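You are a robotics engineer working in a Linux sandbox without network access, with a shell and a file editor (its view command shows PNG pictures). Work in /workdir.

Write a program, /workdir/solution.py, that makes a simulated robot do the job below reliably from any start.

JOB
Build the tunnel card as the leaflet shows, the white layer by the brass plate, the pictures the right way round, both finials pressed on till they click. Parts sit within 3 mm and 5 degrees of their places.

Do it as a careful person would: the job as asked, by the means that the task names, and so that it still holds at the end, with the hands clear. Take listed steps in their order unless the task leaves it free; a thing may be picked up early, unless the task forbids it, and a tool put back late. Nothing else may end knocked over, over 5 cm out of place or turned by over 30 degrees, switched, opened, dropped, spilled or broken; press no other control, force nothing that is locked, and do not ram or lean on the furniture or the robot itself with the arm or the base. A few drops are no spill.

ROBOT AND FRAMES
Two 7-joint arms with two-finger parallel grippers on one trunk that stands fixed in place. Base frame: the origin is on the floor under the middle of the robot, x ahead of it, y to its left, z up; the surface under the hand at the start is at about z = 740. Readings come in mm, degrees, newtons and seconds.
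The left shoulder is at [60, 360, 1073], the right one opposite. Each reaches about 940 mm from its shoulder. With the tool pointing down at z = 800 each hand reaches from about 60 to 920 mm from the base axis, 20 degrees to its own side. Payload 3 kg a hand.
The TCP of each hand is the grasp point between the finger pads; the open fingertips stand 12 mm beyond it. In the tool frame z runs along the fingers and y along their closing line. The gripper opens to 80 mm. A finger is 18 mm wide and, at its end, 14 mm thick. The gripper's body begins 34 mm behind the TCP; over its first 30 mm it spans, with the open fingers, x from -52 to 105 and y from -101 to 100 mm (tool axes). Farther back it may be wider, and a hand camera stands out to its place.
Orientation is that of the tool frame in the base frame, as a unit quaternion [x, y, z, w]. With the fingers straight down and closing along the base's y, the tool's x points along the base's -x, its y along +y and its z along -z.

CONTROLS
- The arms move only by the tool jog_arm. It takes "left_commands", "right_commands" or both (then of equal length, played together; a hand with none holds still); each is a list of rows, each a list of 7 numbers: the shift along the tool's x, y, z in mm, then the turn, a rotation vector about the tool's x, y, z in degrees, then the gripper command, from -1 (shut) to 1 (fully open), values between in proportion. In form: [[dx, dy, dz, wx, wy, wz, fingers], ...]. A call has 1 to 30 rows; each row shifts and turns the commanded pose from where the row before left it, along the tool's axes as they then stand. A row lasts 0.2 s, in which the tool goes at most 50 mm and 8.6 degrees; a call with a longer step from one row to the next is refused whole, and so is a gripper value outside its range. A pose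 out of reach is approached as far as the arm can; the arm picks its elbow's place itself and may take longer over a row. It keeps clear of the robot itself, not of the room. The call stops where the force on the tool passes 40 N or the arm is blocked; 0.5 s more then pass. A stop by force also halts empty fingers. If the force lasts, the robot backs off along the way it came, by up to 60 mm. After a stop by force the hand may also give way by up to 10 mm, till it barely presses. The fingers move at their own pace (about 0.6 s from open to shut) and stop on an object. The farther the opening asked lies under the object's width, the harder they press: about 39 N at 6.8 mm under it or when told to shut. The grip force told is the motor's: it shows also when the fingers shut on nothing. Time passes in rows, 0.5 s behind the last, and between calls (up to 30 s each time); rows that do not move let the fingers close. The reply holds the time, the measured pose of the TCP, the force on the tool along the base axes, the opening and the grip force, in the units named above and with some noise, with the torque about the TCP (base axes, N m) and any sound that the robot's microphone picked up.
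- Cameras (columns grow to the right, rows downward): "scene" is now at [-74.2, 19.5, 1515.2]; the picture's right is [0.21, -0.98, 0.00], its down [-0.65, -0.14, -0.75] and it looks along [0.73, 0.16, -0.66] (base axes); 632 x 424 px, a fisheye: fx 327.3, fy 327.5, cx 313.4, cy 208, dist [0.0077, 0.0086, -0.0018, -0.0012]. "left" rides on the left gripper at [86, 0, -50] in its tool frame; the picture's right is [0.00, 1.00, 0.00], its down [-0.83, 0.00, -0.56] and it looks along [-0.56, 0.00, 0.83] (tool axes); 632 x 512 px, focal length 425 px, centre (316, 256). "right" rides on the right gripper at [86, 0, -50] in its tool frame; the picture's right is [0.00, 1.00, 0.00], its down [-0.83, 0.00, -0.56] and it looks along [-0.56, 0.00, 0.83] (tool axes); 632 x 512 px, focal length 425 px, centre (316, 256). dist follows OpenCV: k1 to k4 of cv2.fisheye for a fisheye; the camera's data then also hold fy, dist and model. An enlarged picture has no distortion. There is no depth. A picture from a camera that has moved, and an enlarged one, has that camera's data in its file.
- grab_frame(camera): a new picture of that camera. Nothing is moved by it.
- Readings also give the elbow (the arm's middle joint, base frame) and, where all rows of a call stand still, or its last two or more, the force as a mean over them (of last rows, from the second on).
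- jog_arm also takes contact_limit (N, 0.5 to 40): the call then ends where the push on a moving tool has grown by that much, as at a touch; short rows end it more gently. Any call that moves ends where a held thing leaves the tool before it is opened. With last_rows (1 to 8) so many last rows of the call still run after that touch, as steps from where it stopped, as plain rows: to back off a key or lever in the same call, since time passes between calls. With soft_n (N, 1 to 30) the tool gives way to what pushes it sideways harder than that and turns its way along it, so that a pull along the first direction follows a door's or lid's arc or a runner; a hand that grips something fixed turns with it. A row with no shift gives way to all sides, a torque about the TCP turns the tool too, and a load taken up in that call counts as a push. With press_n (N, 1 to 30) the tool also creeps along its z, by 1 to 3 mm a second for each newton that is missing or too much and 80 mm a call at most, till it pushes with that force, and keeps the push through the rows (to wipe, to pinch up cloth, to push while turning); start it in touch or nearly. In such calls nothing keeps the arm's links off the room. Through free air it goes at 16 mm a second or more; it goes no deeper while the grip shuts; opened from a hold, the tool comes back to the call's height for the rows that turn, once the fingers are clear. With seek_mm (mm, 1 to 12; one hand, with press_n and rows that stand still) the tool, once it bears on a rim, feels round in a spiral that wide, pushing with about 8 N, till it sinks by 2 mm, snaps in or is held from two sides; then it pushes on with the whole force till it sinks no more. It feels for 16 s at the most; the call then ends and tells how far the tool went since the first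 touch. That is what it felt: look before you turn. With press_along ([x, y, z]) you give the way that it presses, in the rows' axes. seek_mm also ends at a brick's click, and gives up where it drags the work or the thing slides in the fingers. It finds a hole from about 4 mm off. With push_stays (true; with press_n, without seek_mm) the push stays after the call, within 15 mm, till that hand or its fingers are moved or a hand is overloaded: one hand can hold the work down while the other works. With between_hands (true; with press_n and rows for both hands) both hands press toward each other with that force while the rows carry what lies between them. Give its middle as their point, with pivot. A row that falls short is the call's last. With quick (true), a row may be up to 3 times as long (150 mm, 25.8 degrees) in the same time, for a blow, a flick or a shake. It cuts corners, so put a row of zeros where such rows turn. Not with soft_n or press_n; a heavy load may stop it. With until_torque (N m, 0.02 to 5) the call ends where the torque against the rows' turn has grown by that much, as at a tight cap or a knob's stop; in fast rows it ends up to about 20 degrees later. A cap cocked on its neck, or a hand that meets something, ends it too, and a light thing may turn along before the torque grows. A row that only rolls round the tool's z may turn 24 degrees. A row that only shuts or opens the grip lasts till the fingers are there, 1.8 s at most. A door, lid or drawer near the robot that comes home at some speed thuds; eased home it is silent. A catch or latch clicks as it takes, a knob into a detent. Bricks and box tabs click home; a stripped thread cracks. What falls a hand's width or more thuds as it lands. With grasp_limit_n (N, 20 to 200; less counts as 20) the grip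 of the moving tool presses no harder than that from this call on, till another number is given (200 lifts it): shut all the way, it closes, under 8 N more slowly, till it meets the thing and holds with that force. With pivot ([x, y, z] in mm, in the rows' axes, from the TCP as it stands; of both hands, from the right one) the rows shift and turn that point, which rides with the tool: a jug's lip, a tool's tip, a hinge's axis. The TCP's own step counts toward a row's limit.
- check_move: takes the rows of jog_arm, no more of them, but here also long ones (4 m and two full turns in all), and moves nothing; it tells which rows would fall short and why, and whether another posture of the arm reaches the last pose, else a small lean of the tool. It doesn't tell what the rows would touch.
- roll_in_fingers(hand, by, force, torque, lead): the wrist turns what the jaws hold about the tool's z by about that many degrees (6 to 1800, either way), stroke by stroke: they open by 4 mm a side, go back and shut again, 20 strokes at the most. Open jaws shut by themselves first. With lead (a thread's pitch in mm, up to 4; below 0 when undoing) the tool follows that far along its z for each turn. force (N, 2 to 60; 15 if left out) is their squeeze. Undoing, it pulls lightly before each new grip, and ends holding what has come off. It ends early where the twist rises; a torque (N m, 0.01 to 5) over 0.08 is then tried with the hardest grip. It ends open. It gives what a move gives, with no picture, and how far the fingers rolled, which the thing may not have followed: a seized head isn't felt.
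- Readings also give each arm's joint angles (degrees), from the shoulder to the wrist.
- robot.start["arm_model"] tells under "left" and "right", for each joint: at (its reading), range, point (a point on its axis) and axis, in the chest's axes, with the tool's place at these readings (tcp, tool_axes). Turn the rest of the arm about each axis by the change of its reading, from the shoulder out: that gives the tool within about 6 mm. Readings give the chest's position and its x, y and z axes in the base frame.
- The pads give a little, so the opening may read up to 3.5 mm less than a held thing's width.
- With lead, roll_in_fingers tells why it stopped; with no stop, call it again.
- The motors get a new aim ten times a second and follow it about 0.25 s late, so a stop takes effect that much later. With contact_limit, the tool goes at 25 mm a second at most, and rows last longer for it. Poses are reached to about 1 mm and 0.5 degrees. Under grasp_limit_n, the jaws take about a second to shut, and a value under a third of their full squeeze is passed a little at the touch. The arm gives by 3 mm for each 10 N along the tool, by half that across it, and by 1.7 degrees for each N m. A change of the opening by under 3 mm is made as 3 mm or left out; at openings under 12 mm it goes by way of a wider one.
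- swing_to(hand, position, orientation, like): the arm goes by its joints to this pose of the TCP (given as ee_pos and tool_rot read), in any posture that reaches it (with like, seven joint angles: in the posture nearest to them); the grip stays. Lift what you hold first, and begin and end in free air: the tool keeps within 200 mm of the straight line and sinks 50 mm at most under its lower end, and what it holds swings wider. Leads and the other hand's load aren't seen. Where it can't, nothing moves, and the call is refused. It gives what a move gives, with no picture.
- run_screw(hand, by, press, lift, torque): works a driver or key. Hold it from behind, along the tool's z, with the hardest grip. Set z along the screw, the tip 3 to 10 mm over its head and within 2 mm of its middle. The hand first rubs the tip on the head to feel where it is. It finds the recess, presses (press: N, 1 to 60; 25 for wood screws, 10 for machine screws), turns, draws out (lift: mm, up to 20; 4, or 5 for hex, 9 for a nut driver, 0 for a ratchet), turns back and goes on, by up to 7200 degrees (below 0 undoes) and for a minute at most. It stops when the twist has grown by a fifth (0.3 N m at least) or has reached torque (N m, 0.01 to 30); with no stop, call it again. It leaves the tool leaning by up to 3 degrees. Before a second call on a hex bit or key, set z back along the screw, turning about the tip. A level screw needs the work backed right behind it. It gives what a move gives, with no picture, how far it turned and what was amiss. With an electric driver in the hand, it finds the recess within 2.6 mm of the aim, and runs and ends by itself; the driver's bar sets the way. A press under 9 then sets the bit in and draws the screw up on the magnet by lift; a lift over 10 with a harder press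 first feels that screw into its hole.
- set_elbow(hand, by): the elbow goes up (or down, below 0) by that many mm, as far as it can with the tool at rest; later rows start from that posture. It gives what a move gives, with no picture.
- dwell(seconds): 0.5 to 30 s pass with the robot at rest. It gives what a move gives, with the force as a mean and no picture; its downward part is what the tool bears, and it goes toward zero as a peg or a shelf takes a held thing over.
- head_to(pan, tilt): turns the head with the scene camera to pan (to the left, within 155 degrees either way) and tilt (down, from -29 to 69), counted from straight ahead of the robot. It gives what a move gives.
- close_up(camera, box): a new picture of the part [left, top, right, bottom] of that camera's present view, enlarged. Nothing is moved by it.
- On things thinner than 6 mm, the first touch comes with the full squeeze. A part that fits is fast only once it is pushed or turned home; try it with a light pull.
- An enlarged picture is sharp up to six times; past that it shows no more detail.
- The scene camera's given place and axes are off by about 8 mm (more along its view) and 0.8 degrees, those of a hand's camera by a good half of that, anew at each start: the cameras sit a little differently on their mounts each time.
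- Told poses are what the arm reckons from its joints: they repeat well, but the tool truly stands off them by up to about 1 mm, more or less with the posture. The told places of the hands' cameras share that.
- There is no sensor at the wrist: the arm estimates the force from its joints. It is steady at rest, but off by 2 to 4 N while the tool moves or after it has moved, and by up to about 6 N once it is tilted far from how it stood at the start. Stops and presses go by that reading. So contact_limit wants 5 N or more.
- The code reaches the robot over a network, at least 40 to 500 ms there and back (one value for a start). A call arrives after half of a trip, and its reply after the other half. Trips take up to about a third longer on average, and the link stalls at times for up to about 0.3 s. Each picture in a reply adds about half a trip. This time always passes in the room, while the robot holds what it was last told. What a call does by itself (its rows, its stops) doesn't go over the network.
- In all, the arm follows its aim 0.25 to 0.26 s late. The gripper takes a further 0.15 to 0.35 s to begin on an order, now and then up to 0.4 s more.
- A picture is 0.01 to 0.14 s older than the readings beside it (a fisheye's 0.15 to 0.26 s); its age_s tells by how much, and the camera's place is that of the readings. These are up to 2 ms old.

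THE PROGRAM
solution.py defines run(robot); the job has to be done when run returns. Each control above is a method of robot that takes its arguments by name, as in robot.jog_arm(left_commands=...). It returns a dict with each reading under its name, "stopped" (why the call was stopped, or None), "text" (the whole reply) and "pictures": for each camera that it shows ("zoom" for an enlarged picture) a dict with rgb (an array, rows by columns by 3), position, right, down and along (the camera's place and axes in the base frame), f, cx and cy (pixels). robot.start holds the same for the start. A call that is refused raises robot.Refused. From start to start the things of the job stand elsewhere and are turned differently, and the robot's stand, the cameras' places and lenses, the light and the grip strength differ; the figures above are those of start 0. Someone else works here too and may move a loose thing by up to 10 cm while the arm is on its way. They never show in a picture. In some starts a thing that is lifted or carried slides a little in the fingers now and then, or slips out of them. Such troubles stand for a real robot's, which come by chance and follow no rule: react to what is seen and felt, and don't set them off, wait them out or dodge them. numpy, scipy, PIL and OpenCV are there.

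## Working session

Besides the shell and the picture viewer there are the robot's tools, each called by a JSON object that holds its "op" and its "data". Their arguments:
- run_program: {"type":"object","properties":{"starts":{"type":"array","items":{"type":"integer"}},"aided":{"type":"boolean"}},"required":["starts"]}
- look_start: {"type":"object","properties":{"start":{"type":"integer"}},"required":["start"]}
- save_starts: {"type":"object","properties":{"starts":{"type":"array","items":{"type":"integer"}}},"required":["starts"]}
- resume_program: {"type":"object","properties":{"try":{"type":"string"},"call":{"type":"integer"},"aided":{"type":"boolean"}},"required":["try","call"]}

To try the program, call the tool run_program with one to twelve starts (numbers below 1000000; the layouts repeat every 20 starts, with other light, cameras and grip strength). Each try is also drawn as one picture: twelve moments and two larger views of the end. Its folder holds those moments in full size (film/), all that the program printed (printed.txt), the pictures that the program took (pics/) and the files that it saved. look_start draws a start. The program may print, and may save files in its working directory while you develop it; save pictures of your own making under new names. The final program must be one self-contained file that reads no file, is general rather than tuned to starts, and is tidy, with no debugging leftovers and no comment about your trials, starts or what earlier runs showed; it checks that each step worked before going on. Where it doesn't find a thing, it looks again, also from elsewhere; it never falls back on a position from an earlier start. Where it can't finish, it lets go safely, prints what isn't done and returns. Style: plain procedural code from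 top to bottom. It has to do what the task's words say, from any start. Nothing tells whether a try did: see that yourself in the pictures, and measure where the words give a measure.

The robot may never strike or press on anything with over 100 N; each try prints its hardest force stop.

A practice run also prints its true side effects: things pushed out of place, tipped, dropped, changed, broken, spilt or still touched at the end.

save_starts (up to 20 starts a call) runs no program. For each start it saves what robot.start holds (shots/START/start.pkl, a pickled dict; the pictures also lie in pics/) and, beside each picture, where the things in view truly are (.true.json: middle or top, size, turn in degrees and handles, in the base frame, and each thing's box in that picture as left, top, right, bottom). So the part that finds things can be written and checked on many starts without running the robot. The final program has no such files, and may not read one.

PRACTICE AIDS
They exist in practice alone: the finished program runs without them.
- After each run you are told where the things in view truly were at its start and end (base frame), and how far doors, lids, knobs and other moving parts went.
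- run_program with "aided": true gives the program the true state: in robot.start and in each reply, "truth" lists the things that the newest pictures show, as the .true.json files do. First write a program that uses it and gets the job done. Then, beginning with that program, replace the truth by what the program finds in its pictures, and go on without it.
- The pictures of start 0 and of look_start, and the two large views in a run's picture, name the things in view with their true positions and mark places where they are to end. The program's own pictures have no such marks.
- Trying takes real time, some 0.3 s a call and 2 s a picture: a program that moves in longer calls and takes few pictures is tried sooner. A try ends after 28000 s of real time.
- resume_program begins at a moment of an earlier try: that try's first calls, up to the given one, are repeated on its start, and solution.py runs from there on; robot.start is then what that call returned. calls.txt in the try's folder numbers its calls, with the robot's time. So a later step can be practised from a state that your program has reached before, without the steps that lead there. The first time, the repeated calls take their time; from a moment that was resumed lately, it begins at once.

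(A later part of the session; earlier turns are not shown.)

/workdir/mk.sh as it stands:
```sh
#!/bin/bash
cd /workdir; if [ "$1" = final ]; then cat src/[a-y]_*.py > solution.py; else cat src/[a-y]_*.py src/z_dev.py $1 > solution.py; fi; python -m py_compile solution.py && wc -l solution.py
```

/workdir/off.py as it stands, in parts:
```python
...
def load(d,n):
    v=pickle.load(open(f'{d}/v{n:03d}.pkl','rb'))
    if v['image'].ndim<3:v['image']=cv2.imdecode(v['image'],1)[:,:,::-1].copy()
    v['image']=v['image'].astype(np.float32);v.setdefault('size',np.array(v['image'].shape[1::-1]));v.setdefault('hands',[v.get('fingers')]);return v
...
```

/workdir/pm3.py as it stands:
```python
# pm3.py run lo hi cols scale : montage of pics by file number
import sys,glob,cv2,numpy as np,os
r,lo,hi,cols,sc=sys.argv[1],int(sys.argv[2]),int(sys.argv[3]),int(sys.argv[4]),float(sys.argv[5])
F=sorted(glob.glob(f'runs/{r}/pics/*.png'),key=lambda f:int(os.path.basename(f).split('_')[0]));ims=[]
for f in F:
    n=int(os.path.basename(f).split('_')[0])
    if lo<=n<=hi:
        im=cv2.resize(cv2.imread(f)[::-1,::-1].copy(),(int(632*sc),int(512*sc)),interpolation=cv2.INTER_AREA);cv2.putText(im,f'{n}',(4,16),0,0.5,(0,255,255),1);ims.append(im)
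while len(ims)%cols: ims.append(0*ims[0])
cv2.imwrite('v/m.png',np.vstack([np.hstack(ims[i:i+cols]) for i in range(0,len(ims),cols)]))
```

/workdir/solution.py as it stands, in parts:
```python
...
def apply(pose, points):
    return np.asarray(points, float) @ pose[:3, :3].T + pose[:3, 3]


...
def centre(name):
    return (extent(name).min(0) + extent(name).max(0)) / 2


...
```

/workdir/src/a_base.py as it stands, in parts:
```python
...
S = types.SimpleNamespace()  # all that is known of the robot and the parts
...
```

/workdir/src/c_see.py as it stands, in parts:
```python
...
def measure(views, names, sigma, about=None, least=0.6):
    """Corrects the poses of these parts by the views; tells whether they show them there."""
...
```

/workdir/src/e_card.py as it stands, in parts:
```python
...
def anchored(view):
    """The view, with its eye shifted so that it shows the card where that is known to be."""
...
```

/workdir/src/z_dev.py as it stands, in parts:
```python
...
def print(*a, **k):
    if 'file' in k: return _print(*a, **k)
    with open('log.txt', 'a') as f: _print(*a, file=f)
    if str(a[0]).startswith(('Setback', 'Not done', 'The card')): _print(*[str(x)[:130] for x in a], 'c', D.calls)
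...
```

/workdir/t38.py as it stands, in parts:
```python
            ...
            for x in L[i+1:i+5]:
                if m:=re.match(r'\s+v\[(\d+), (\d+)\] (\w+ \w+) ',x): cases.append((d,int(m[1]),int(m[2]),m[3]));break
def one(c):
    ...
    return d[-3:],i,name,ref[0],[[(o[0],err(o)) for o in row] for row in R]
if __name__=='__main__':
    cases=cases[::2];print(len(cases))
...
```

View /workdir/v/m.png

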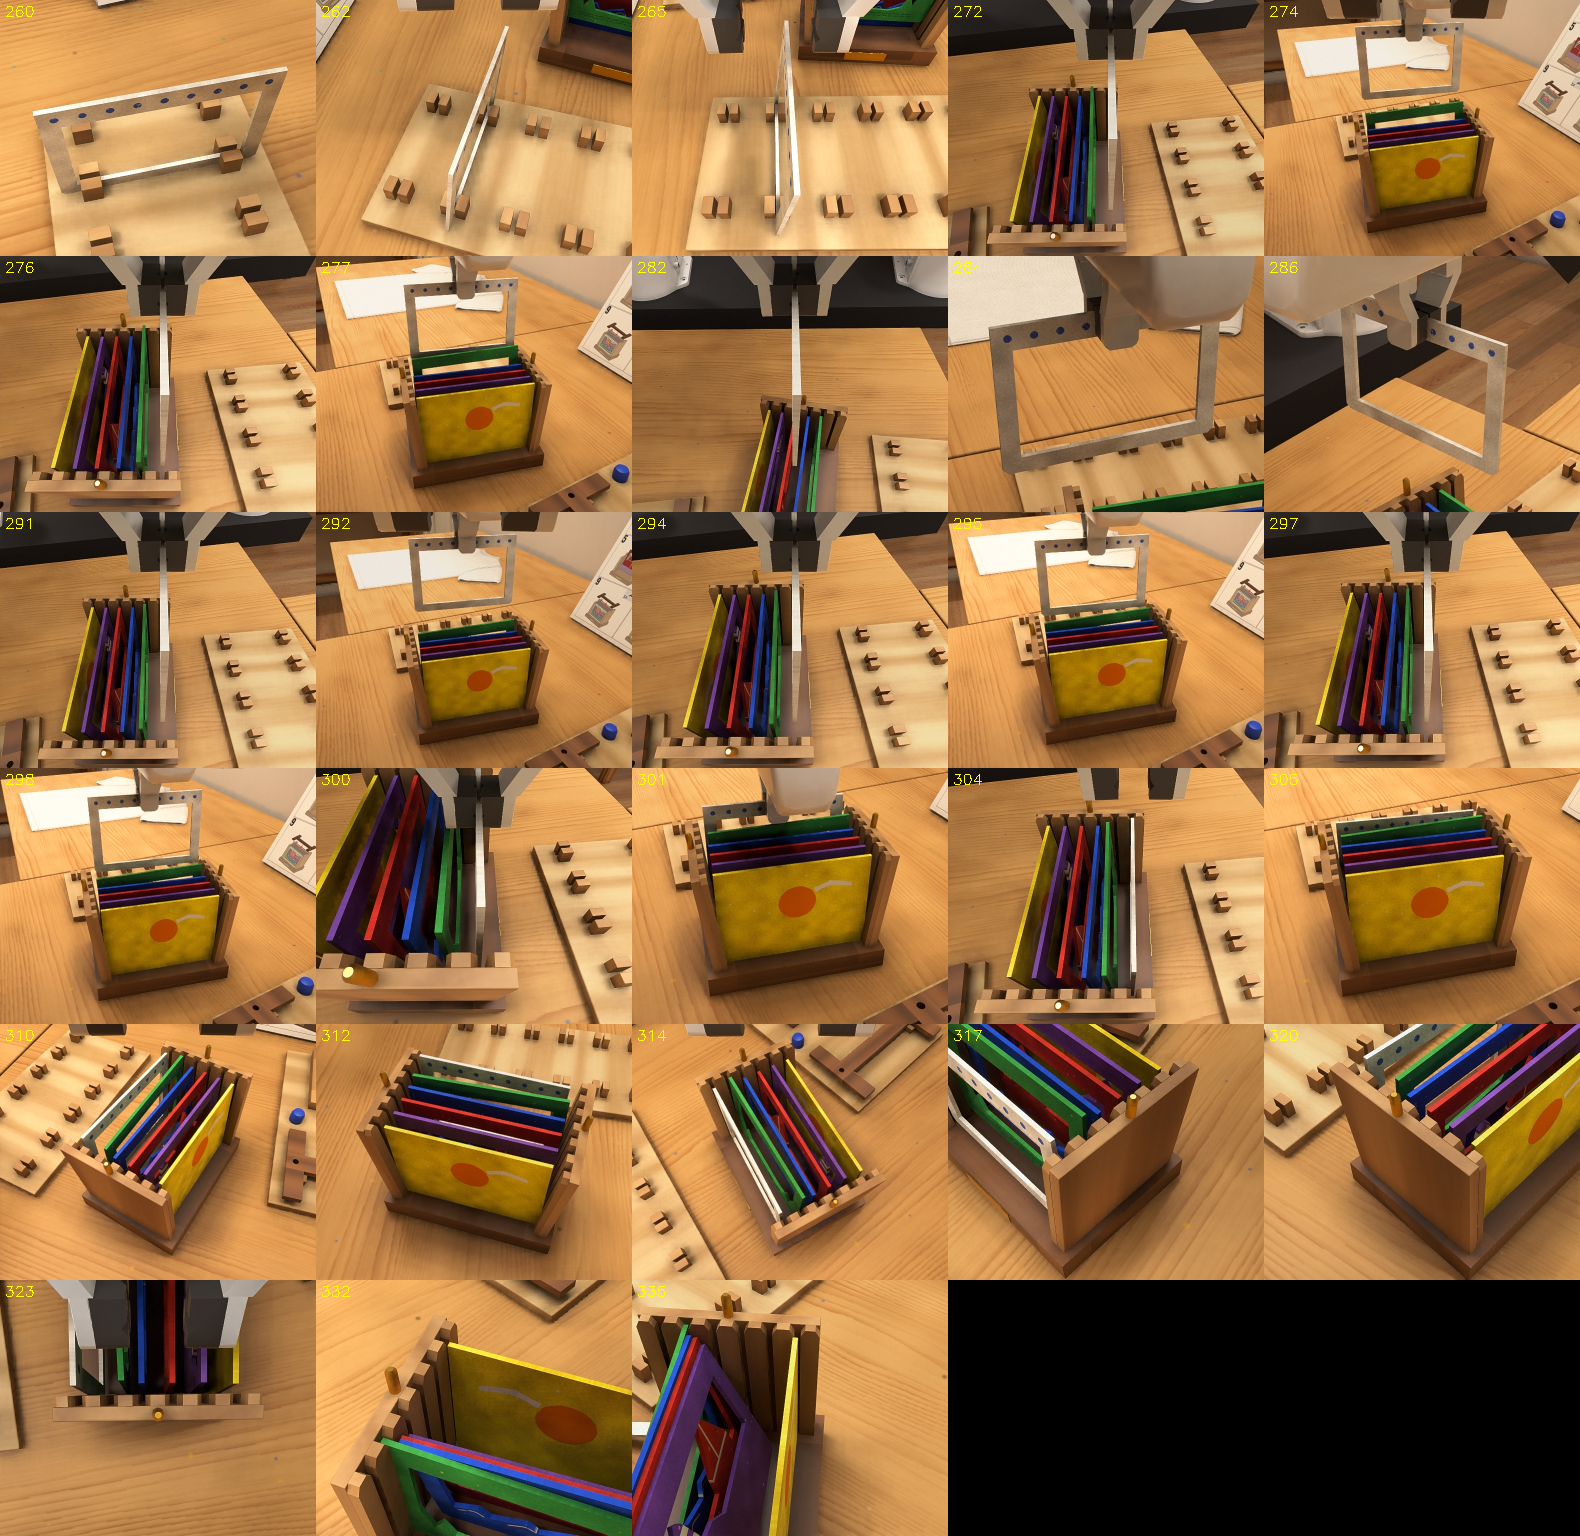

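```bash
cd /workdir && python pm3.py 030_start317 217 256 5 0.5
```

```text
(no output)
```

View /workdir/v/m.png

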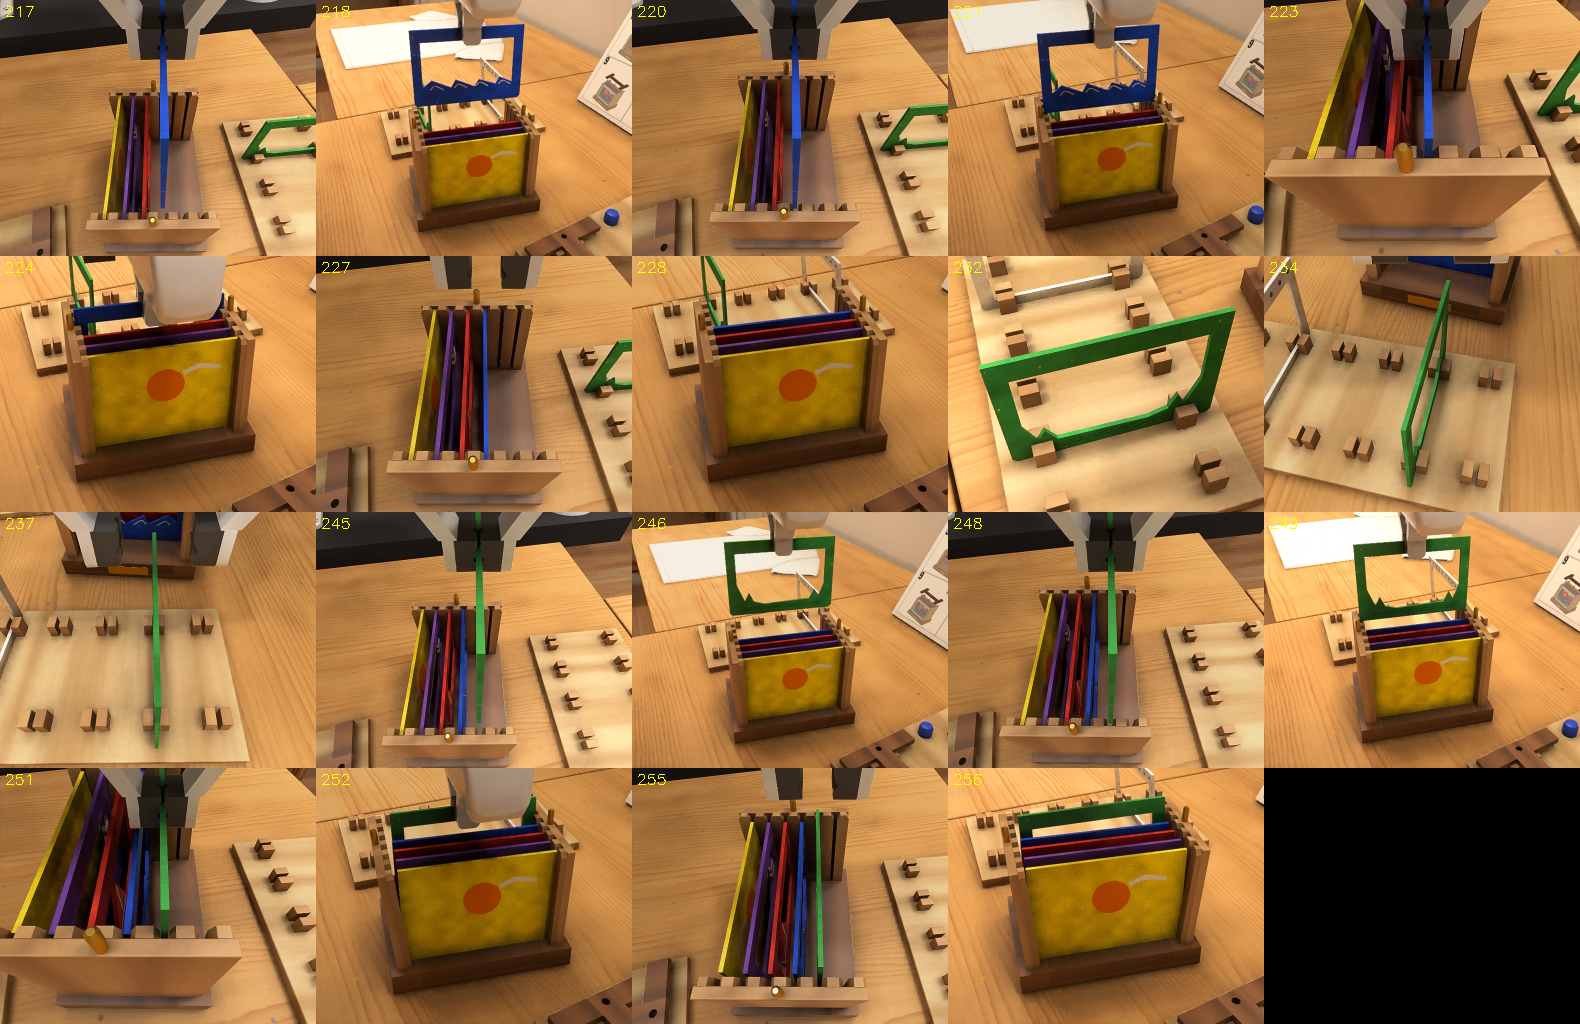

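```bash
cd /workdir && python pm3.py 030_start317 248 256 3 0.85
```

```text
(no output)
```

View /workdir/v/m.png

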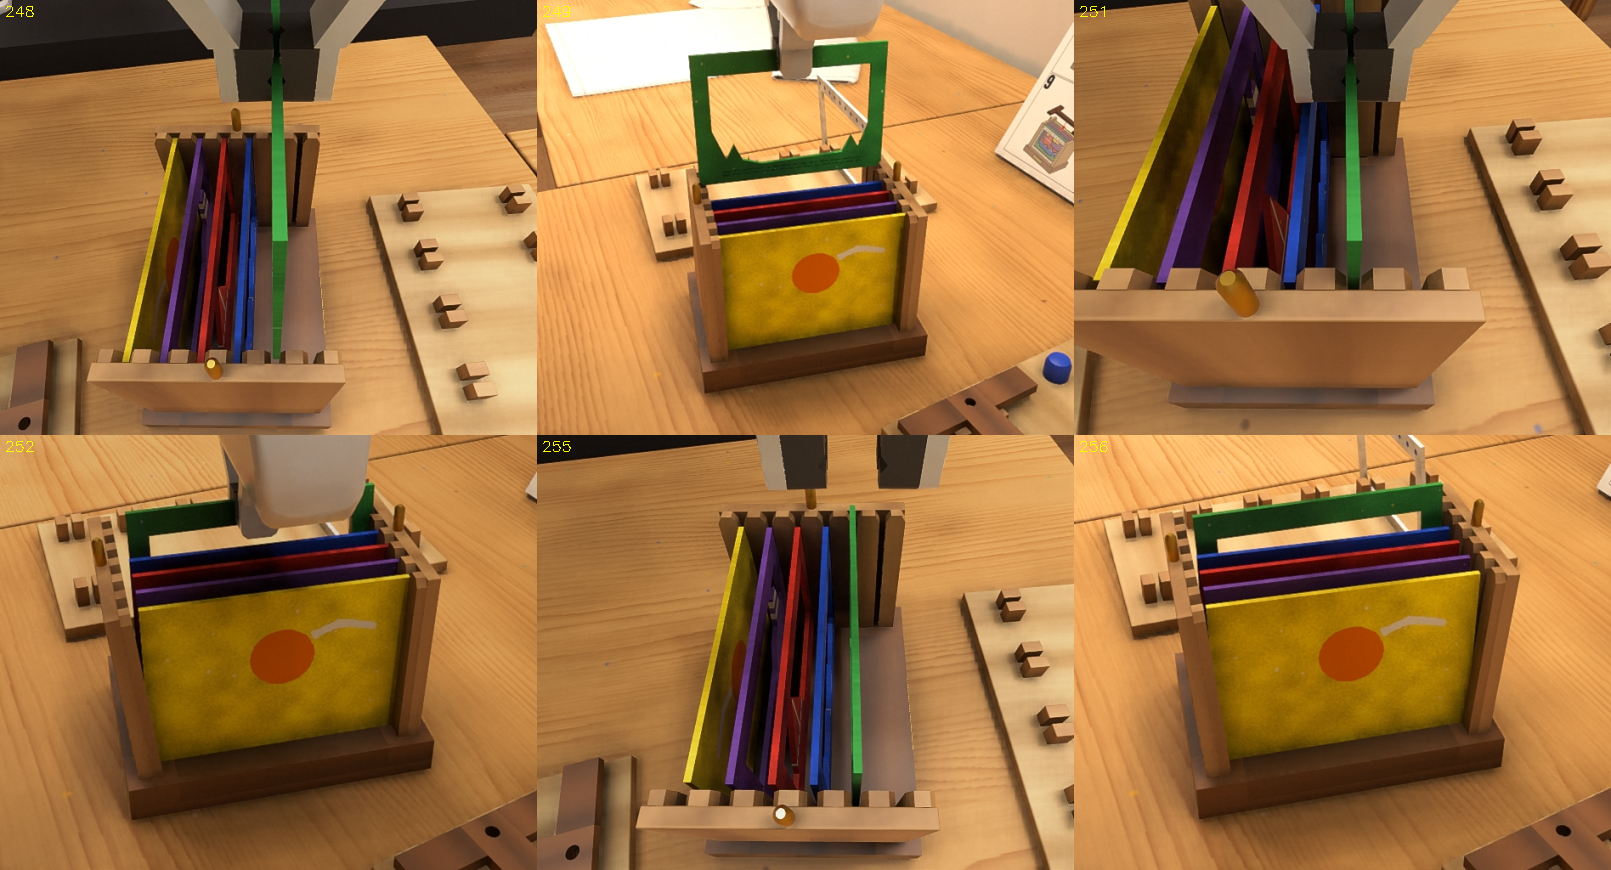

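```bash
cd /workdir && ./mk.sh
```

```text
1690 solution.py
```

{"op": "run_program", "data": {"starts": [317,308,303], "aided": true}}

```text
start 317: the program ran to its end; ended at 692 s after 350 calls; force stops 0; side effects: none; picture: runs/031_start317/film.png
truly, at the start (base frame, mm): tunnel card plinth middle [544.0, -1.0, 750.0], turned 170.0 degrees; yellow sky layer middle [578.0, 172.0, 791.0], turned -94.0 degrees; purple cliff layer middle [704.0, 162.0, 791.0], turned -94.0 degrees; red boat layer middle [494.0, 178.0, 791.0], turned -94.0 degrees; blue wave layer middle [620.0, 169.0, 791.0], turned -94.0 degrees; green dune layer middle [538.0, 175.0, 791.0], turned -94.0 degrees; white window layer middle [659.0, 166.0, 791.0], turned -94.0 degrees; grooved side middle [744.0, -136.0, 806.0], turned -84.0 degrees; grooved side middle [751.0, -216.0, 806.0], turned -84.0 degrees; top bar middle [602.0, -190.0, 760.0], turned -84.0 degrees; blue finial middle [668.0, -119.0, 756.0], turned 74.0 degrees; blue finial middle [669.0, -325.0, 747.0], turned -18.0 degrees; frame rest middle [680.0, -182.0, 750.0], turned -84.0 degrees; layer stand middle [599.0, 170.0, 751.0], turned -94.0 degrees; number five card middle [558.0, -403.0, 762.0], turned -90.0 degrees; number eight card middle [644.0, -403.0, 762.0], turned -90.0 degrees
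truly, at the end (base frame, mm): tunnel card plinth middle [545.0, -1.0, 750.0], turned 170.0 degrees; yellow sky layer middle [540.0, -36.0, 802.0], turned 170.0 degrees; purple cliff layer middle [542.0, -22.0, 802.0], turned 170.0 degrees; red boat layer middle [544.0, -8.0, 802.0], turned 170.0 degrees; blue wave layer middle [547.0, 6.0, 802.0], turned 170.0 degrees; green dune layer middle [549.0, 19.0, 802.0], turned 170.0 degrees; white window layer middle [552.0, 33.0, 802.0], turned 170.0 degrees; grooved side middle [606.0, -11.0, 805.0], turned 170.0 degrees; grooved side middle [484.0, 10.0, 805.0], turned -10.0 degrees; top bar middle [545.0, -1.0, 851.0], turned 170.0 degrees; blue finial middle [482.0, 10.0, 862.0], turned -115.0 degrees; blue finial middle [608.0, -12.0, 862.0], turned 153.0 degrees; number nine card middle [558.0, -515.0, 762.0], turned -90.0 degrees; number five card middle [558.0, -403.0, 762.0], turned -90.0 degrees; number three card middle [644.0, -515.0, 762.0], turned -90.0 degrees; number eight card middle [644.0, -403.0, 762.0], turned -90.0 degrees
Setback: the red layer is not seen in its place c 170
The card is built. c 350
end t 692.2 real 1042 calls 350

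start 308: the program ran to its end; ended at 441 s after 182 calls; force stops 0; side effects: none; picture: runs/031_start308/film.png
truly, at the start (base frame, mm): tunnel card plinth middle [673.0, 122.0, 750.0], turned -89.0 degrees; yellow sky layer middle [662.0, 303.0, 791.0], turned -84.0 degrees; purple cliff layer middle [787.0, 317.0, 791.0], turned -84.0 degrees; red boat layer middle [579.0, 295.0, 791.0], turned -84.0 degrees; blue wave layer middle [704.0, 308.0, 791.0], turned -84.0 degrees; green dune layer middle [622.0, 299.0, 791.0], turned -84.0 degrees; white window layer middle [743.0, 312.0, 791.0], turned -84.0 degrees; grooved side middle [744.0, -63.0, 806.0], turned -92.0 degrees; grooved side middle [741.0, -143.0, 806.0], turned -92.0 degrees; top bar middle [596.0, -98.0, 760.0], turned -92.0 degrees; blue finial middle [769.0, 84.0, 747.0], turned 94.0 degrees; blue finial middle [654.0, -124.0, 756.0], turned -92.0 degrees; layer stand middle [683.0, 306.0, 751.0], turned -84.0 degrees; frame rest middle [674.0, -100.0, 750.0], turned -92.0 degrees; number five card middle [608.0, -253.0, 762.0], turned -90.0 degrees; number eight card middle [694.0, -253.0, 762.0], turned -90.0 degrees
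truly, at the end (base frame, mm): tunnel card plinth middle [673.0, 122.0, 750.0], turned -89.0 degrees; yellow sky layer middle [529.0, -23.0, 755.0], turned -91.0 degrees; purple cliff layer middle [787.0, 317.0, 791.0], turned -84.0 degrees; red boat layer middle [578.0, 294.0, 791.0], turned -84.0 degrees; blue wave layer middle [703.0, 308.0, 791.0], turned -84.0 degrees; green dune layer middle [620.0, 299.0, 791.0], turned -84.0 degrees; white window layer middle [743.0, 312.0, 791.0], turned -84.0 degrees; grooved side middle [672.0, 184.0, 805.0], turned -89.0 degrees; grooved side middle [675.0, 61.0, 805.0], turned 91.0 degrees; top bar middle [597.0, -98.0, 760.0], turned -92.0 degrees; blue finial middle [769.0, 84.0, 747.0], turned 94.0 degrees; blue finial middle [654.0, -124.0, 756.0], turned -92.0 degrees; number nine card middle [608.0, -365.0, 762.0], turned -90.0 degrees; number three card middle [694.0, -365.0, 762.0], turned -90.0 degrees; number five card middle [608.0, -253.0, 762.0], turned -90.0 degrees; layer stand middle [682.0, 306.0, 751.0], turned -84.0 degrees
Setback: the yellow layer did not go in c 108
Setback: the right arm stopped: stopped in row 6 (left hand): the held thing left the tool; the commanded pose is now the measured one c 117
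Setback: no way to hold the part was found c 149
Setback: no way to hold the part was found c 153
Setback: no way to hold the part was found c 157
Setback: no way to hold the part was found c 169
Setback: no way to hold the part was found c 173
Setback: no way to hold the part was found c 177
Setback: no way to hold the part was found c 181
Not done: yellow layer, purple layer, red layer, blue layer, green layer, white layer, top bar, first finial, second finial c 182
end t 440.8 real 696 calls 182

start 303: the program ran to its end; ended at 791 s after 398 calls; force stops 0; side effects: none; picture: runs/031_start303/film.png
truly, at the start (base frame, mm): tunnel card plinth middle [417.0, 45.0, 750.0], turned 177.0 degrees; yellow sky layer middle [578.0, 207.0, 791.0], turned -90.0 degrees; purple cliff layer middle [704.0, 207.0, 791.0], turned -90.0 degrees; red boat layer middle [494.0, 207.0, 791.0], turned -90.0 degrees; blue wave layer middle [620.0, 207.0, 791.0], turned -90.0 degrees; green dune layer middle [537.0, 207.0, 791.0], turned -90.0 degrees; white window layer middle [659.0, 207.0, 791.0], turned -90.0 degrees; grooved side middle [654.0, -125.0, 806.0], turned -96.0 degrees; grooved side middle [646.0, -205.0, 806.0], turned -96.0 degrees; top bar middle [505.0, -150.0, 760.0], turned -96.0 degrees; blue finial middle [584.0, -149.0, 756.0], turned -114.0 degrees; blue finial middle [606.0, -280.0, 747.0], turned -14.0 degrees; frame rest middle [583.0, -158.0, 750.0], turned -96.0 degrees; tunnel card leaflet middle [864.0, -48.0, 873.0], turned -96.0 degrees; layer stand middle [599.0, 207.0, 751.0], turned -90.0 degrees; number eight card middle [644.0, -353.0, 762.0], turned -90.0 degrees
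truly, at the end (base frame, mm): tunnel card plinth middle [417.0, 45.0, 750.0], turned 177.0 degrees; yellow sky layer middle [416.0, 10.0, 802.0], turned 177.0 degrees; purple cliff layer middle [416.0, 24.0, 802.0], turned 177.0 degrees; red boat layer middle [417.0, 38.0, 802.0], turned 178.0 degrees; blue wave layer middle [417.0, 52.0, 802.0], turned 178.0 degrees; green dune layer middle [418.0, 66.0, 802.0], turned 178.0 degrees; white window layer middle [418.0, 80.0, 802.0], turned 178.0 degrees; grooved side middle [478.0, 43.0, 805.0], turned 178.0 degrees; grooved side middle [355.0, 48.0, 805.0], turned -2.0 degrees; top bar middle [416.0, 45.0, 851.0], turned 178.0 degrees; blue finial middle [481.0, 43.0, 862.0], turned 125.0 degrees; blue finial middle [352.0, 48.0, 862.0], turned 163.0 degrees; number nine card middle [558.0, -465.0, 762.0], turned -90.0 degrees; number three card middle [644.0, -465.0, 762.0], turned -90.0 degrees; number five card middle [558.0, -353.0, 762.0], turned -90.0 degrees; card rest middle [650.0, -409.0, 748.0], turned -90.0 degrees
Setback: the blue layer is not seen in its place c 195
Setback: the green layer did not go in c 225
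The card is built. c 398
end t 790.8 real 1149 calls 398
```

```bash
cd /workdir && grep -B26 "not seen in its place" runs/031_start317/log.txt | cut -c1-170; grep -A14 "not seen in its place" runs/031_start317/log.txt | cut -c1-170; echo ======; grep -B16 -A3 "did not go in" runs/031_start308/log.txt | cut -c1-170; diff bak/src_0535/g_job.py src/g_job.py
```

```text
    misfit (red layer) -> (193.25 -11.73 95.20)
  take (red layer) c 149 t 307.8
    plan (red layer) -> (left ([  0.   0.  -3.   0. 180.   0.] 3 30 0.00) 0)
    v[65] red layer 0.98/[47] d [ 0.5  0.5  0.2 -0.4  0.  -0.1] vs [ 0.4 -0.1  0.1] tilt 1/0 yaw -96/-95
  put (left red layer) c 156 t 320.3
    v[66] plinth++++ 0.96/[299] d [ 0.5  1.2  0.  -0.   0.  -0. ] vs [-1.2 -0.8  1.5] tilt 0/0 yaw 169/170
    v[67] plinth++++ 0.95/[232] d [-0.7 -0.7 -0.2  0.   0.   0.9] vs [-0.4 -0.2  1.2] tilt 0/0 yaw 170/170
    v[66, 67] red layer 0.88/[23, 94] d [-0.8  0.6 -0.8  0.5  0.1  0.9] vs [-0.9  0.   0.9] tilt 1/0 yaw 169/170
    v[66, 67] red layer 0.85/[26, 93] d [-0.4 -0.7 -1.1  0.6 -0.2  0.2] vs [-0.9 -0.7  1.2] tilt 1/0 yaw 169/170
    v[66, 67] red layer 0.80/[26, 91] d [-1.4  1.  -0.4  0.   0.7  2.4] vs [-0.8  1.3  0.5] tilt 0/0 yaw 167/170
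    v[68] plinth++++ 0.94/[311] d [ 0.   0.1  0.1 -0.   0.   0. ] vs [-1.2 -0.8  1.6] tilt 0/0 yaw 169/170
    v[69] plinth++++ 0.90/[204] d [-0.8 -0.7 -0.3  0.   0.   0.8] vs [-0.3 -0.3  1.3] tilt 0/0 yaw 170/170
    v[68, 69] red layer 0.91/[24, 88] d [-0.3 -0.  -0.1 -0.1 -0.  -0.1] vs [-0.8 -0.1  0.7] tilt 0/0 yaw 169/170
    v[68, 69] red layer 0.84/[26, 88] d [-0.1 -1.3 -0.3  0.  -0.3 -0.7] vs [-0.9 -0.7  1. ] tilt 0/0 yaw 170/170
    v[68, 69] red layer 0.88/[22, 88] d [-0.5  1.5  0.2 -0.1  0.1  0.4] vs [-0.8  0.5  0.5] tilt 0/0 yaw 169/170
    v[70] plinth++++ 0.87/[271] d [-0.2  0.2  0.3  0.   0.   0.2] vs [-1.1 -1.1  1.8] tilt 0/0 yaw 170/170
    v[71] plinth++++ 0.90/[251] d [-0.6 -1.  -0.7  0.   0.1  0.7] vs [-0.3 -0.2  1.1] tilt 0/0 yaw 170/170
    v[70, 71] red layer 0.81/[13, 18] d [ 0.5 -0.1 -0.4 -0.   0.1 -0. ] vs [-1.1 -0.9  1.2] tilt 0/0 yaw 170/171
    v[70, 71] red layer 0.85/[37, 18] d [ 0.5  1.  -2.1 -0.2 -0.  -0.4] vs [-1.8 -4.   2.9] tilt 0/0 yaw 170/171
    v[70, 71] red layer 0.77/[12, 18] d [ 0.4  1.5 -0.2  0.   0.4  0.4] vs [-0.9 -0.5  1. ] tilt 0/0 yaw 169/171
    misfit (red layer) -> (2.95 18.06 0.54)
    misfit (red layer) -> (2.95 18.06 0.54)
    v[72] plinth++++ 0.94/[363] d [-0.1  0.1 -0.1 -0.   0.   0.1] vs [-1.  -1.2  1.8] tilt 0/0 yaw 170/170
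    v[73] plinth++++ 0.96/[270] d [-0.5 -0.9 -0.6  0.   0.1  0.6] vs [-0.3 -0.3  1.2] tilt 0/0 yaw 170/170
    v[72, 73] red layer 1.00/[42, 10] d [ 0.   0.2 -8.3  0.1 -0.3  0.4] vs [-1.5 -1.3 -7.5] tilt 0/0 yaw 170/171
    misfit (red layer) -> (0.21 -8.31 0.52)
Setback: the red layer is not seen in its place
Setback: the red layer is not seen in its place
  build_in (red layer) c 170 t 342.2
    v[74, 75] red layer 0.93/[70, 79] d [-0.4 -0.6 -0.7 -0.1 -0.1  1.1] vs [-0.8 -0.6  0.1] tilt 0/0 yaw 171/171
    v[74, 75] red layer 0.74/[70, 75] d [-0.   0.7 -0.6  0.2  0.2  1. ] vs [-1.2 -0.4  0.2] tilt 0/0 yaw -9/171
    ratings (red layer [542.3  -8.6 844.1   0.2  -0.1 170.8] (v74 v75) 0.70) -> (0.90 0.95)
    inspect (red layer) -> True
    misfit (red layer) -> (0.68 -0.68 1.08)
    misfit (red layer) -> (0.68 -0.68 1.08)
  audit () c 175 t 357.1
    v[76, 77, 78] plinth+++++ 0.92/[349, 351, 369] d [-0.5 -1.  -0.3 -0.  -0.   0.8] vs [-0.4 -0.3  1.5] tilt 0/0 yaw 170/170
    v[76] plinth+++++ 0.97/[348] d [-0.2 -0.2 -0.5  0.  -0.   0. ] vs [-0.2 -0.1  0.9] tilt 0/0 yaw 170/170
    v[77] plinth+++++ 0.89/[354] d [ 0.1  0.2 -0.5 -0.  -0.   0.1] vs [-0.5 -0.4  1. ] tilt 0/0 yaw 171/170
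    v[78] plinth+++++ 0.96/[369] d [-0.2 -0.2 -0.3  0.   0.  -0.1] vs [-0.1 -0.1  1.2] tilt 0/0 yaw 170/170
    v[76, 77, 78] red layer 0.97/[30, 50, 34] d [ 0.1  0.1 -0.  -0.1  0.1  0.3] vs [-0.5 -0.3  0.5] tilt 0/0 yaw 171/171
    misfit (red layer) -> (0.16 -0.00 0.35)
======
    misfit (yellow layer) -> (184.43 -11.94 5.37)
  take (yellow layer) c 93 t 214.6
    plan (yellow layer) -> (left ([  0.   0.  -3.   0. 180.   0.] 3 30 0.00) 0)
    v[41] yellow layer 1.00/[35] d [-1.  -1.2  0.  -0.1 -0.   0.1] vs [-0.9  0.6  0.1] tilt 0/0 yaw -83/-84
  put (left yellow layer) c 100 t 230.6
    v[42] plinth++ 0.86/[235] d [ 1.3 -0.6 -0.2  0.   0.   0.4] vs [-0.6  0.2  1.7] tilt 0/0 yaw -88/-89
    v[43] plinth++ 0.90/[227] d [-0.1 -0.7 -1.3 -0.  -0.1 -0.6] vs [-1.2  0.2  0.4] tilt 0/0 yaw -89/-89
    v[42, 43] yellow layer 0.79/[26, 56] d [-0.1 -0.8 -0.8 -0.1 -0.7 -0.7] vs [-1.3 -0.5  1. ] tilt 1/0 yaw -88/-89
    v[42, 43] yellow layer 0.87/[71, 56] d [ 0.6  0.2  0.7 -1.1  0.4 -0.6] vs [ 2.3  1.1 -0.4] tilt 2/0 yaw -88/-89
    v[42, 43] yellow layer 0.82/[26, 56] d [-0.2  0.6 -1.3  0.3 -1.   0.2] vs [-2.1 -0.8  1.5] tilt 1/0 yaw -89/-89
    v[44] plinth++ 0.87/[223] d [ 0.  -0.2 -0.2  0.   0.   0. ] vs [-0.8  0.2  1.5] tilt 0/0 yaw -88/-89
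    v[45] plinth++ 0.89/[231] d [-0.1 -0.3 -1.2 -0.  -0.1 -0.6] vs [-1.1  0.3  0.3] tilt 0/0 yaw -89/-89
    v[44, 45] yellow layer 0.84/[71, 51] d [ 0.  -0.1  0.4  0.  -0.  -0.2] vs [ 2.4  1.7 -0.5] tilt 0/1 yaw -88/-89
    v[44, 45] yellow layer 0.80/[71, 51] d [ 0.  -1.9  0.4  0.2  0.  -0.3] vs [ 2.4  1.7 -0.6] tilt 0/1 yaw -88/-89
    v[44, 45] yellow layer 0.82/[27, 52] d [-0.8 -0.8 -1.1  0.9 -0.5 -0.6] vs [-0.8  0.5  0.9] tilt 1/1 yaw -88/-89
    [stopped] stopped in row 5 (left hand): the force on the tool changed by as much as was asked; the commanded pose now lies on the row's line, as far along as th t 244
Setback: the yellow layer did not go in
  build_in (yellow layer) c 109 t 245.4
  study (left yellow layer) c 109 t 245.4
    v[46, 47, 48] yellow layer 0.35/[39, 64, 67] d [ 10.5  -2.9  -2.    1.1 -11.3  -0.7] vs [  0.3 -20.   32.7] tilt 91/4 yaw 17/-90
10c10
<     weight = 6 if kind(name) in ('side', 'layer') else 0
---
>     weight = {'bar': 3, 'finial': 0}.get(kind(name), 6)
15c15
< def both_views(hand, name):
---
> def both_views(hand, name, slack):
19c19
<     measure([own], S.built, (2, 2, 0.4, 0.1, 0.1, 1.5), least=0.6)
---
>     measure([own], S.built, (slack / 2, slack / 2, 0.4, 0.1, 0.1, slack / 3), least=0.6)
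26,27c26,33
<     sigma = np.multiply((1, 0.3, 1, 0.3, 1.2, 0.3), slack)
<     if not measure(both_views(hand, name), [name], sigma, tool(hand), least=0.55):
---
>     views, options = both_views(hand, name, slack), []
>     sigma = (slack, 0.5, slack, 0.3 * slack, 1.2 * slack, 0.3 * slack)
>     for aside in (0, 2, -2):  # the edges of one face are easily taken for those of the other
>         pose = tool(hand) @ frame((0, aside, 0)) @ S.hold[hand]
>         motion, share = fit(views, {name: pose}, sigma, tool(hand))
>         options.append((share - abs(aside) / 100, motion @ pose))
>     share, pose = max(options, key=lambda option: option[0])
>     if share < 0.55:
29c35,39
<     S.hold[hand] = inv(tool(hand)) @ S.pose[name]
---
>     S.pose[name], S.hold[hand] = pose, inv(tool(hand)) @ pose
> 
> 
> def press_down(hand, force, **options):
>     jog(hand, np.zeros((12, 6)), press_n=force, press_along=(-tool(hand)[2, :3]).tolist(), **options)
35c45
<             jog(hand, np.zeros((12, 6)), press_n=force, press_along=(-tool(hand)[2, :3]).tolist())
---
>             press_down(hand, force)
61a72,73
>     if kind(name) != 'layer' and tool(hand)[2, 3] > aim(depth - 2.5)[2, 3]:  # it bears on a rim: feel round for the way in
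>         press_down(hand, 8, seek_mm=3)
71a84
>     views = both_views(hand, name, 4)
73c86
<     if not measure(both_views(hand, name), [name], (1, 1, 4, 0.7, 1.5, 0.7), least=0.55) or not in_place(name):
---
>     if not measure(views, [name], (1, 1, 4, 0.7, 1.5, 0.7), least=0.55) or not in_place(name):
91c104
<     if not inspect(name) or not in_place(name):
---
>     if not (S.clicked and kind(name) == 'finial' or inspect(name) and in_place(name)):
```

```bash
cd /workdir && df -h . | tail -1; nproc; for d in runs/*; do n=$(ls $d/v*.pkl 2>/dev/null | wc -l); [ $n -gt 20 ] && echo -n "$(basename $d):$n:$(grep -c '  put (' $d/log.txt) "; done; echo; python - <<'E'
import pickle
v=pickle.load(open('/workdir/runs/031_start317/v070.pkl','rb'))
print(v.keys()); print([t for t in v['truth'] if 'side' in t['name'] or 'red' in t['name']])
E
grep -B14 -A1 "Setback" runs/028_start211/log.txt | cut -c1-150 | head -60
```

```text
/dev/vda        252G   47G   35G  58% /
2
009_start0:57: 011_start12:121: 011_start13:78: 011_start6:78: 011_start8:87: 014_start12:77:8 014_start41:244:11 014_start47:417:13 014_start50:167:12 015_start47:26:0 016_start47:24:0 018_start100:154:12 018_start101:172:11 018_start102:216:13 018_start103:145:11 018_start104:185:10 018_start105:155:11 018_start106:150:12 018_start107:144:11 019_start107:50:0 021_start108:260:14 021_start109:274:13 021_start110:164:15 021_start111:203:8 021_start112:249:13 021_start113:244:16 021_start114:179:12 021_start115:236:14 023_start111:35:1 024_start121:307:16 024_start122:351:17 024_start123:278:17 024_start124:131:4 024_start125:324:15 024_start132:317:16 025_start121:33:1 026_start133:302:18 026_start134:217:18 026_start135:278:18 026_start136:224:15 026_start137:330:18 026_start138:198:14 028_start205:140:11 028_start210:150:12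 028_start211:158:11 028_start214:167:11 029_start205:160:13 029_start210:142:11 031_start303:167:12 031_start308:76:4 031_start317:147:11 
dict_keys(['hand', 'eye', 'f', 'centre', 'size', 'hands', 'told', 'image', 'n', 'truth', 'poses', 'table_colour', 'built'])
[{'name': 'red boat layer', 'centre': [543.0, -8.0, 818.0], 'size': [120.0, 3.0, 84.0], 'yaw': 171.0, 'tilt': 0, 'foot_top_z': [776.0, 860.0]}, {'name': 'grooved side', 'centre': [605.0, -12.0, 805.0], 'size': [11.0, 92.0, 113.0], 'yaw': 170.0, 'tilt': 0, 'foot_top_z': [748.0, 861.0]}, {'name': 'grooved side', 'centre': [483.0, 9.0, 805.0], 'size': [11.0, 92.0, 113.0], 'yaw': -10.0, 'tilt': 0, 'foot_top_z': [748.0, 861.0]}]
    v[116] plinth++++++++ 0.87/[280] d [-0.3  0.4  0.2  0.   0.  -0.4] vs [-1.7  1.   1.7] tilt 0/0 yaw 79/79
    v[117] plinth++++++++ 0.91/[196] d [-0.7 -2.3 -0.2 -0.  -0.   1.2] vs [ 0.5 -0.1  1.5] tilt 0/0 yaw 80/79
    v[116, 117] top bar 0.96/[84, 83] d [ 0.3 -0.5  0.  -0.1 -0.2 -0.8] vs [-0.9  0.8  0.5] tilt 0/0 yaw -101/-101
    misfit (top bar) -> (0.11 -0.21 0.42)
  build_in (first finial) c 284 t 699.1
    v[118, 119] first finial 0.72/[30, 28] d [0.4 0.5 0.1 0.  0.  0. ] vs [0.1 0.8 0. ] tilt 0/0 yaw 0/-90
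    v[118, 119] first finial 0.51/[35, 34] d [ 0.6 -0.6  2.9  0.   0.   0. ] vs [ 0.3  0.9 -3. ] tilt 180/0 yaw 0/-90
    ratings (first finial [ 600.1 -114.2  764.3    0.     0.     0. ] (v118 v119) 0.70) -> (1.00 1.00)
    inspect (first finial) -> True
    misfit (first finial) -> (136.99 -105.06 0.00)
    misfit (first finial) -> (136.99 -105.06 0.00)
  take (first finial) c 289 t 713.2
    plan (first finial) -> (right ([   0.     0.    -0.5  127.3 -127.3    0. ] 16 28 0.00) 0)
    v[120] first finial 0.00/[30] d [0. 0. 0. 0. 0. 0.] vs [ 0.1 48.8  0. ] tilt 0/0 yaw 0/-90
Setback: the first finial is not where it was
  build_in (first finial) c 292 t 722.2grep: runs/009_start0/log.txt: No such file or directory
grep: runs/011_start12/log.txt: No such file or directory
grep: runs/011_start13/log.txt: No such file or directory
grep: runs/011_start6/log.txt: No such file or directory
grep: runs/011_start8/log.txt: No such file or directory
```

```bash
cd /workdir && ./mk.sh final >/dev/null && cat > puts.py <<'E'
import glob,re,pickle,sys,os,numpy as np,cv2,importlib.util
cv2.setNumThreads(1)
def module(path='/workdir/solution.py'):
    sp=importlib.util.spec_from_file_location('sol',path);M=importlib.util.module_from_spec(sp);sp.loader.exec_module(M);return M
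def sequences(pats=('018','021','024','026','028','029','031')):
    out=[]
    for p in pats:
        for d in sorted(glob.glob(f'/workdir/runs/{p}_*')):
            if not os.path.exists(d+'/log.txt'): continue
            cur=None
            for l in open(d+'/log.txt'):
                m=re.match(r'  put \((left|right) (.*)\) c',l)
                if m: cur={'dir':d,'hand':m[1],'name':m[2],'pairs':[],'end':'ok'};out.append(cur);continue
                if cur is None: continue
                m=re.match(r'    v\[(\d+), (\d+)\] '+cur['name'],l)
                if m and (int(m[1]),int(m[2])) not in cur['pairs']: cur['pairs'].append((int(m[1]),int(m[2])))
                if l.startswith('Setback'): cur['end']=l[9:].strip()[:50];cur=None
                elif re.match(r'  (build_in|audit)',l): cur=None
    return [s for s in out if s['pairs']]
def view(d,n):
    v=pickle.load(open(f'{d}/v{n:03d}.pkl','rb'));v['image']=cv2.imdecode(v['image'],1)[:,:,::-1].astype(np.float32);return v
def mine(t):
    n=t['name']
    return 'plinth' if 'plinth' in n else 'side' if 'grooved' in n else 'finial' if 'finial' in n else 'top bar' if n=='top bar' else n.split()[0]+' layer' if n.endswith(' layer') else None
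def true_of(M,name,pose,views):
    c=M.apply(pose,M.centre(name));near=[t for v in views for t in v['truth'] if mine(t) and mine(t) in name]
    return min(near,key=lambda t:np.linalg.norm(c-t['centre'])) if near else None
if __name__=='__main__':
    import collections
    Q=sequences();print(len(Q),collections.Counter((s['name'].split()[-1],re.sub(r'the .*?(layer|side|bar|finial) ','',s['end'])) for s in Q))
E
python puts.py
```

```text
376 Counter({('layer', 'ok'): 182, ('side', 'ok'): 70, ('finial', 'ok'): 51, ('bar', 'ok'): 32, ('layer', 'the left arm stopped: the held thing left the tool'): 6, ('side', 'did not go in'): 3, ('layer', 'is not seen in its place'): 3, ('finial', 'did not click'): 2, ('finial', 'the right arm stopped: the held thing left the too'): 2, ('layer', 'did not go in'): 2, ('side', 'is not seen in its place'): 1, ('side', 'did not go in c 84'): 1, ('layer', 'did not go in c 258'): 1, ('layer', 'did not go in c 276'): 1, ('layer', 'did not go in c 304'): 1, ('layer', 'did not go in c 322'): 1, ('layer', 'did not go in c 348'): 1, ('layer', 'did not go in c 443'): 1, ('layer', 'did not go in c 464'): 1, ('layer', 'did not go in c 482'): 1, ('layer', 'did not go in c 508'): 1, ('layer', 'did not go in c 529'): 1, ('bar', 'did not go in c 596'): 1, ('bar', 'did not go in c 621'): 1, ('bar', 'did not go in c 639'): 1, ('side', 'did not go in c 245'): 1, ('finial', 'did not go in c 765'): 1, ('finial', 'did not click c 819'): 1, ('side', 'did not go in c 114'): 1, ('side', 'did not go in c 198'): 1, ('layer', 'is not seen in its place c 292'): 1, ('side', 'did not go in c 71'): 1, ('bar', 'did not go in'): 1})
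```

```bash
cd /workdir && cat > cards.py <<'E'
from puts import *
from multiprocessing import Pool
M=module();S=M.S
def one(s):
    out=[]
    for k,(a,b) in enumerate(s['pairs']):
        own,oth=view(s['dir'],a),view(s['dir'],b);S.pose=dict(own['poses']);S.built=own['built'];slack=4 if k==0 else 1.5
        try:
            M.measure([own],S.built,(2,2,.4,.1,.1,1.5),least=.6);an=M.anchored(oth)
        except M.Setback: break
        out.append({'pose':dict(S.pose),'eye':an['eye'],'tool':own['hands'][0][0],'width':own['hands'][0][1][0][2]*2})
    return {**s,'cards':out}
if __name__=='__main__':
    with Pool(2) as p: R=p.map(one,sequences(),4)
    pickle.dump(R,open('cards.pkl','wb'))
E
export OMP_NUM_THREADS=1 OPENBLAS_NUM_THREADS=1; time python cards.py
```

```text
real	5m31.852s
user	10m23.176s
sys	0m21.138s
```

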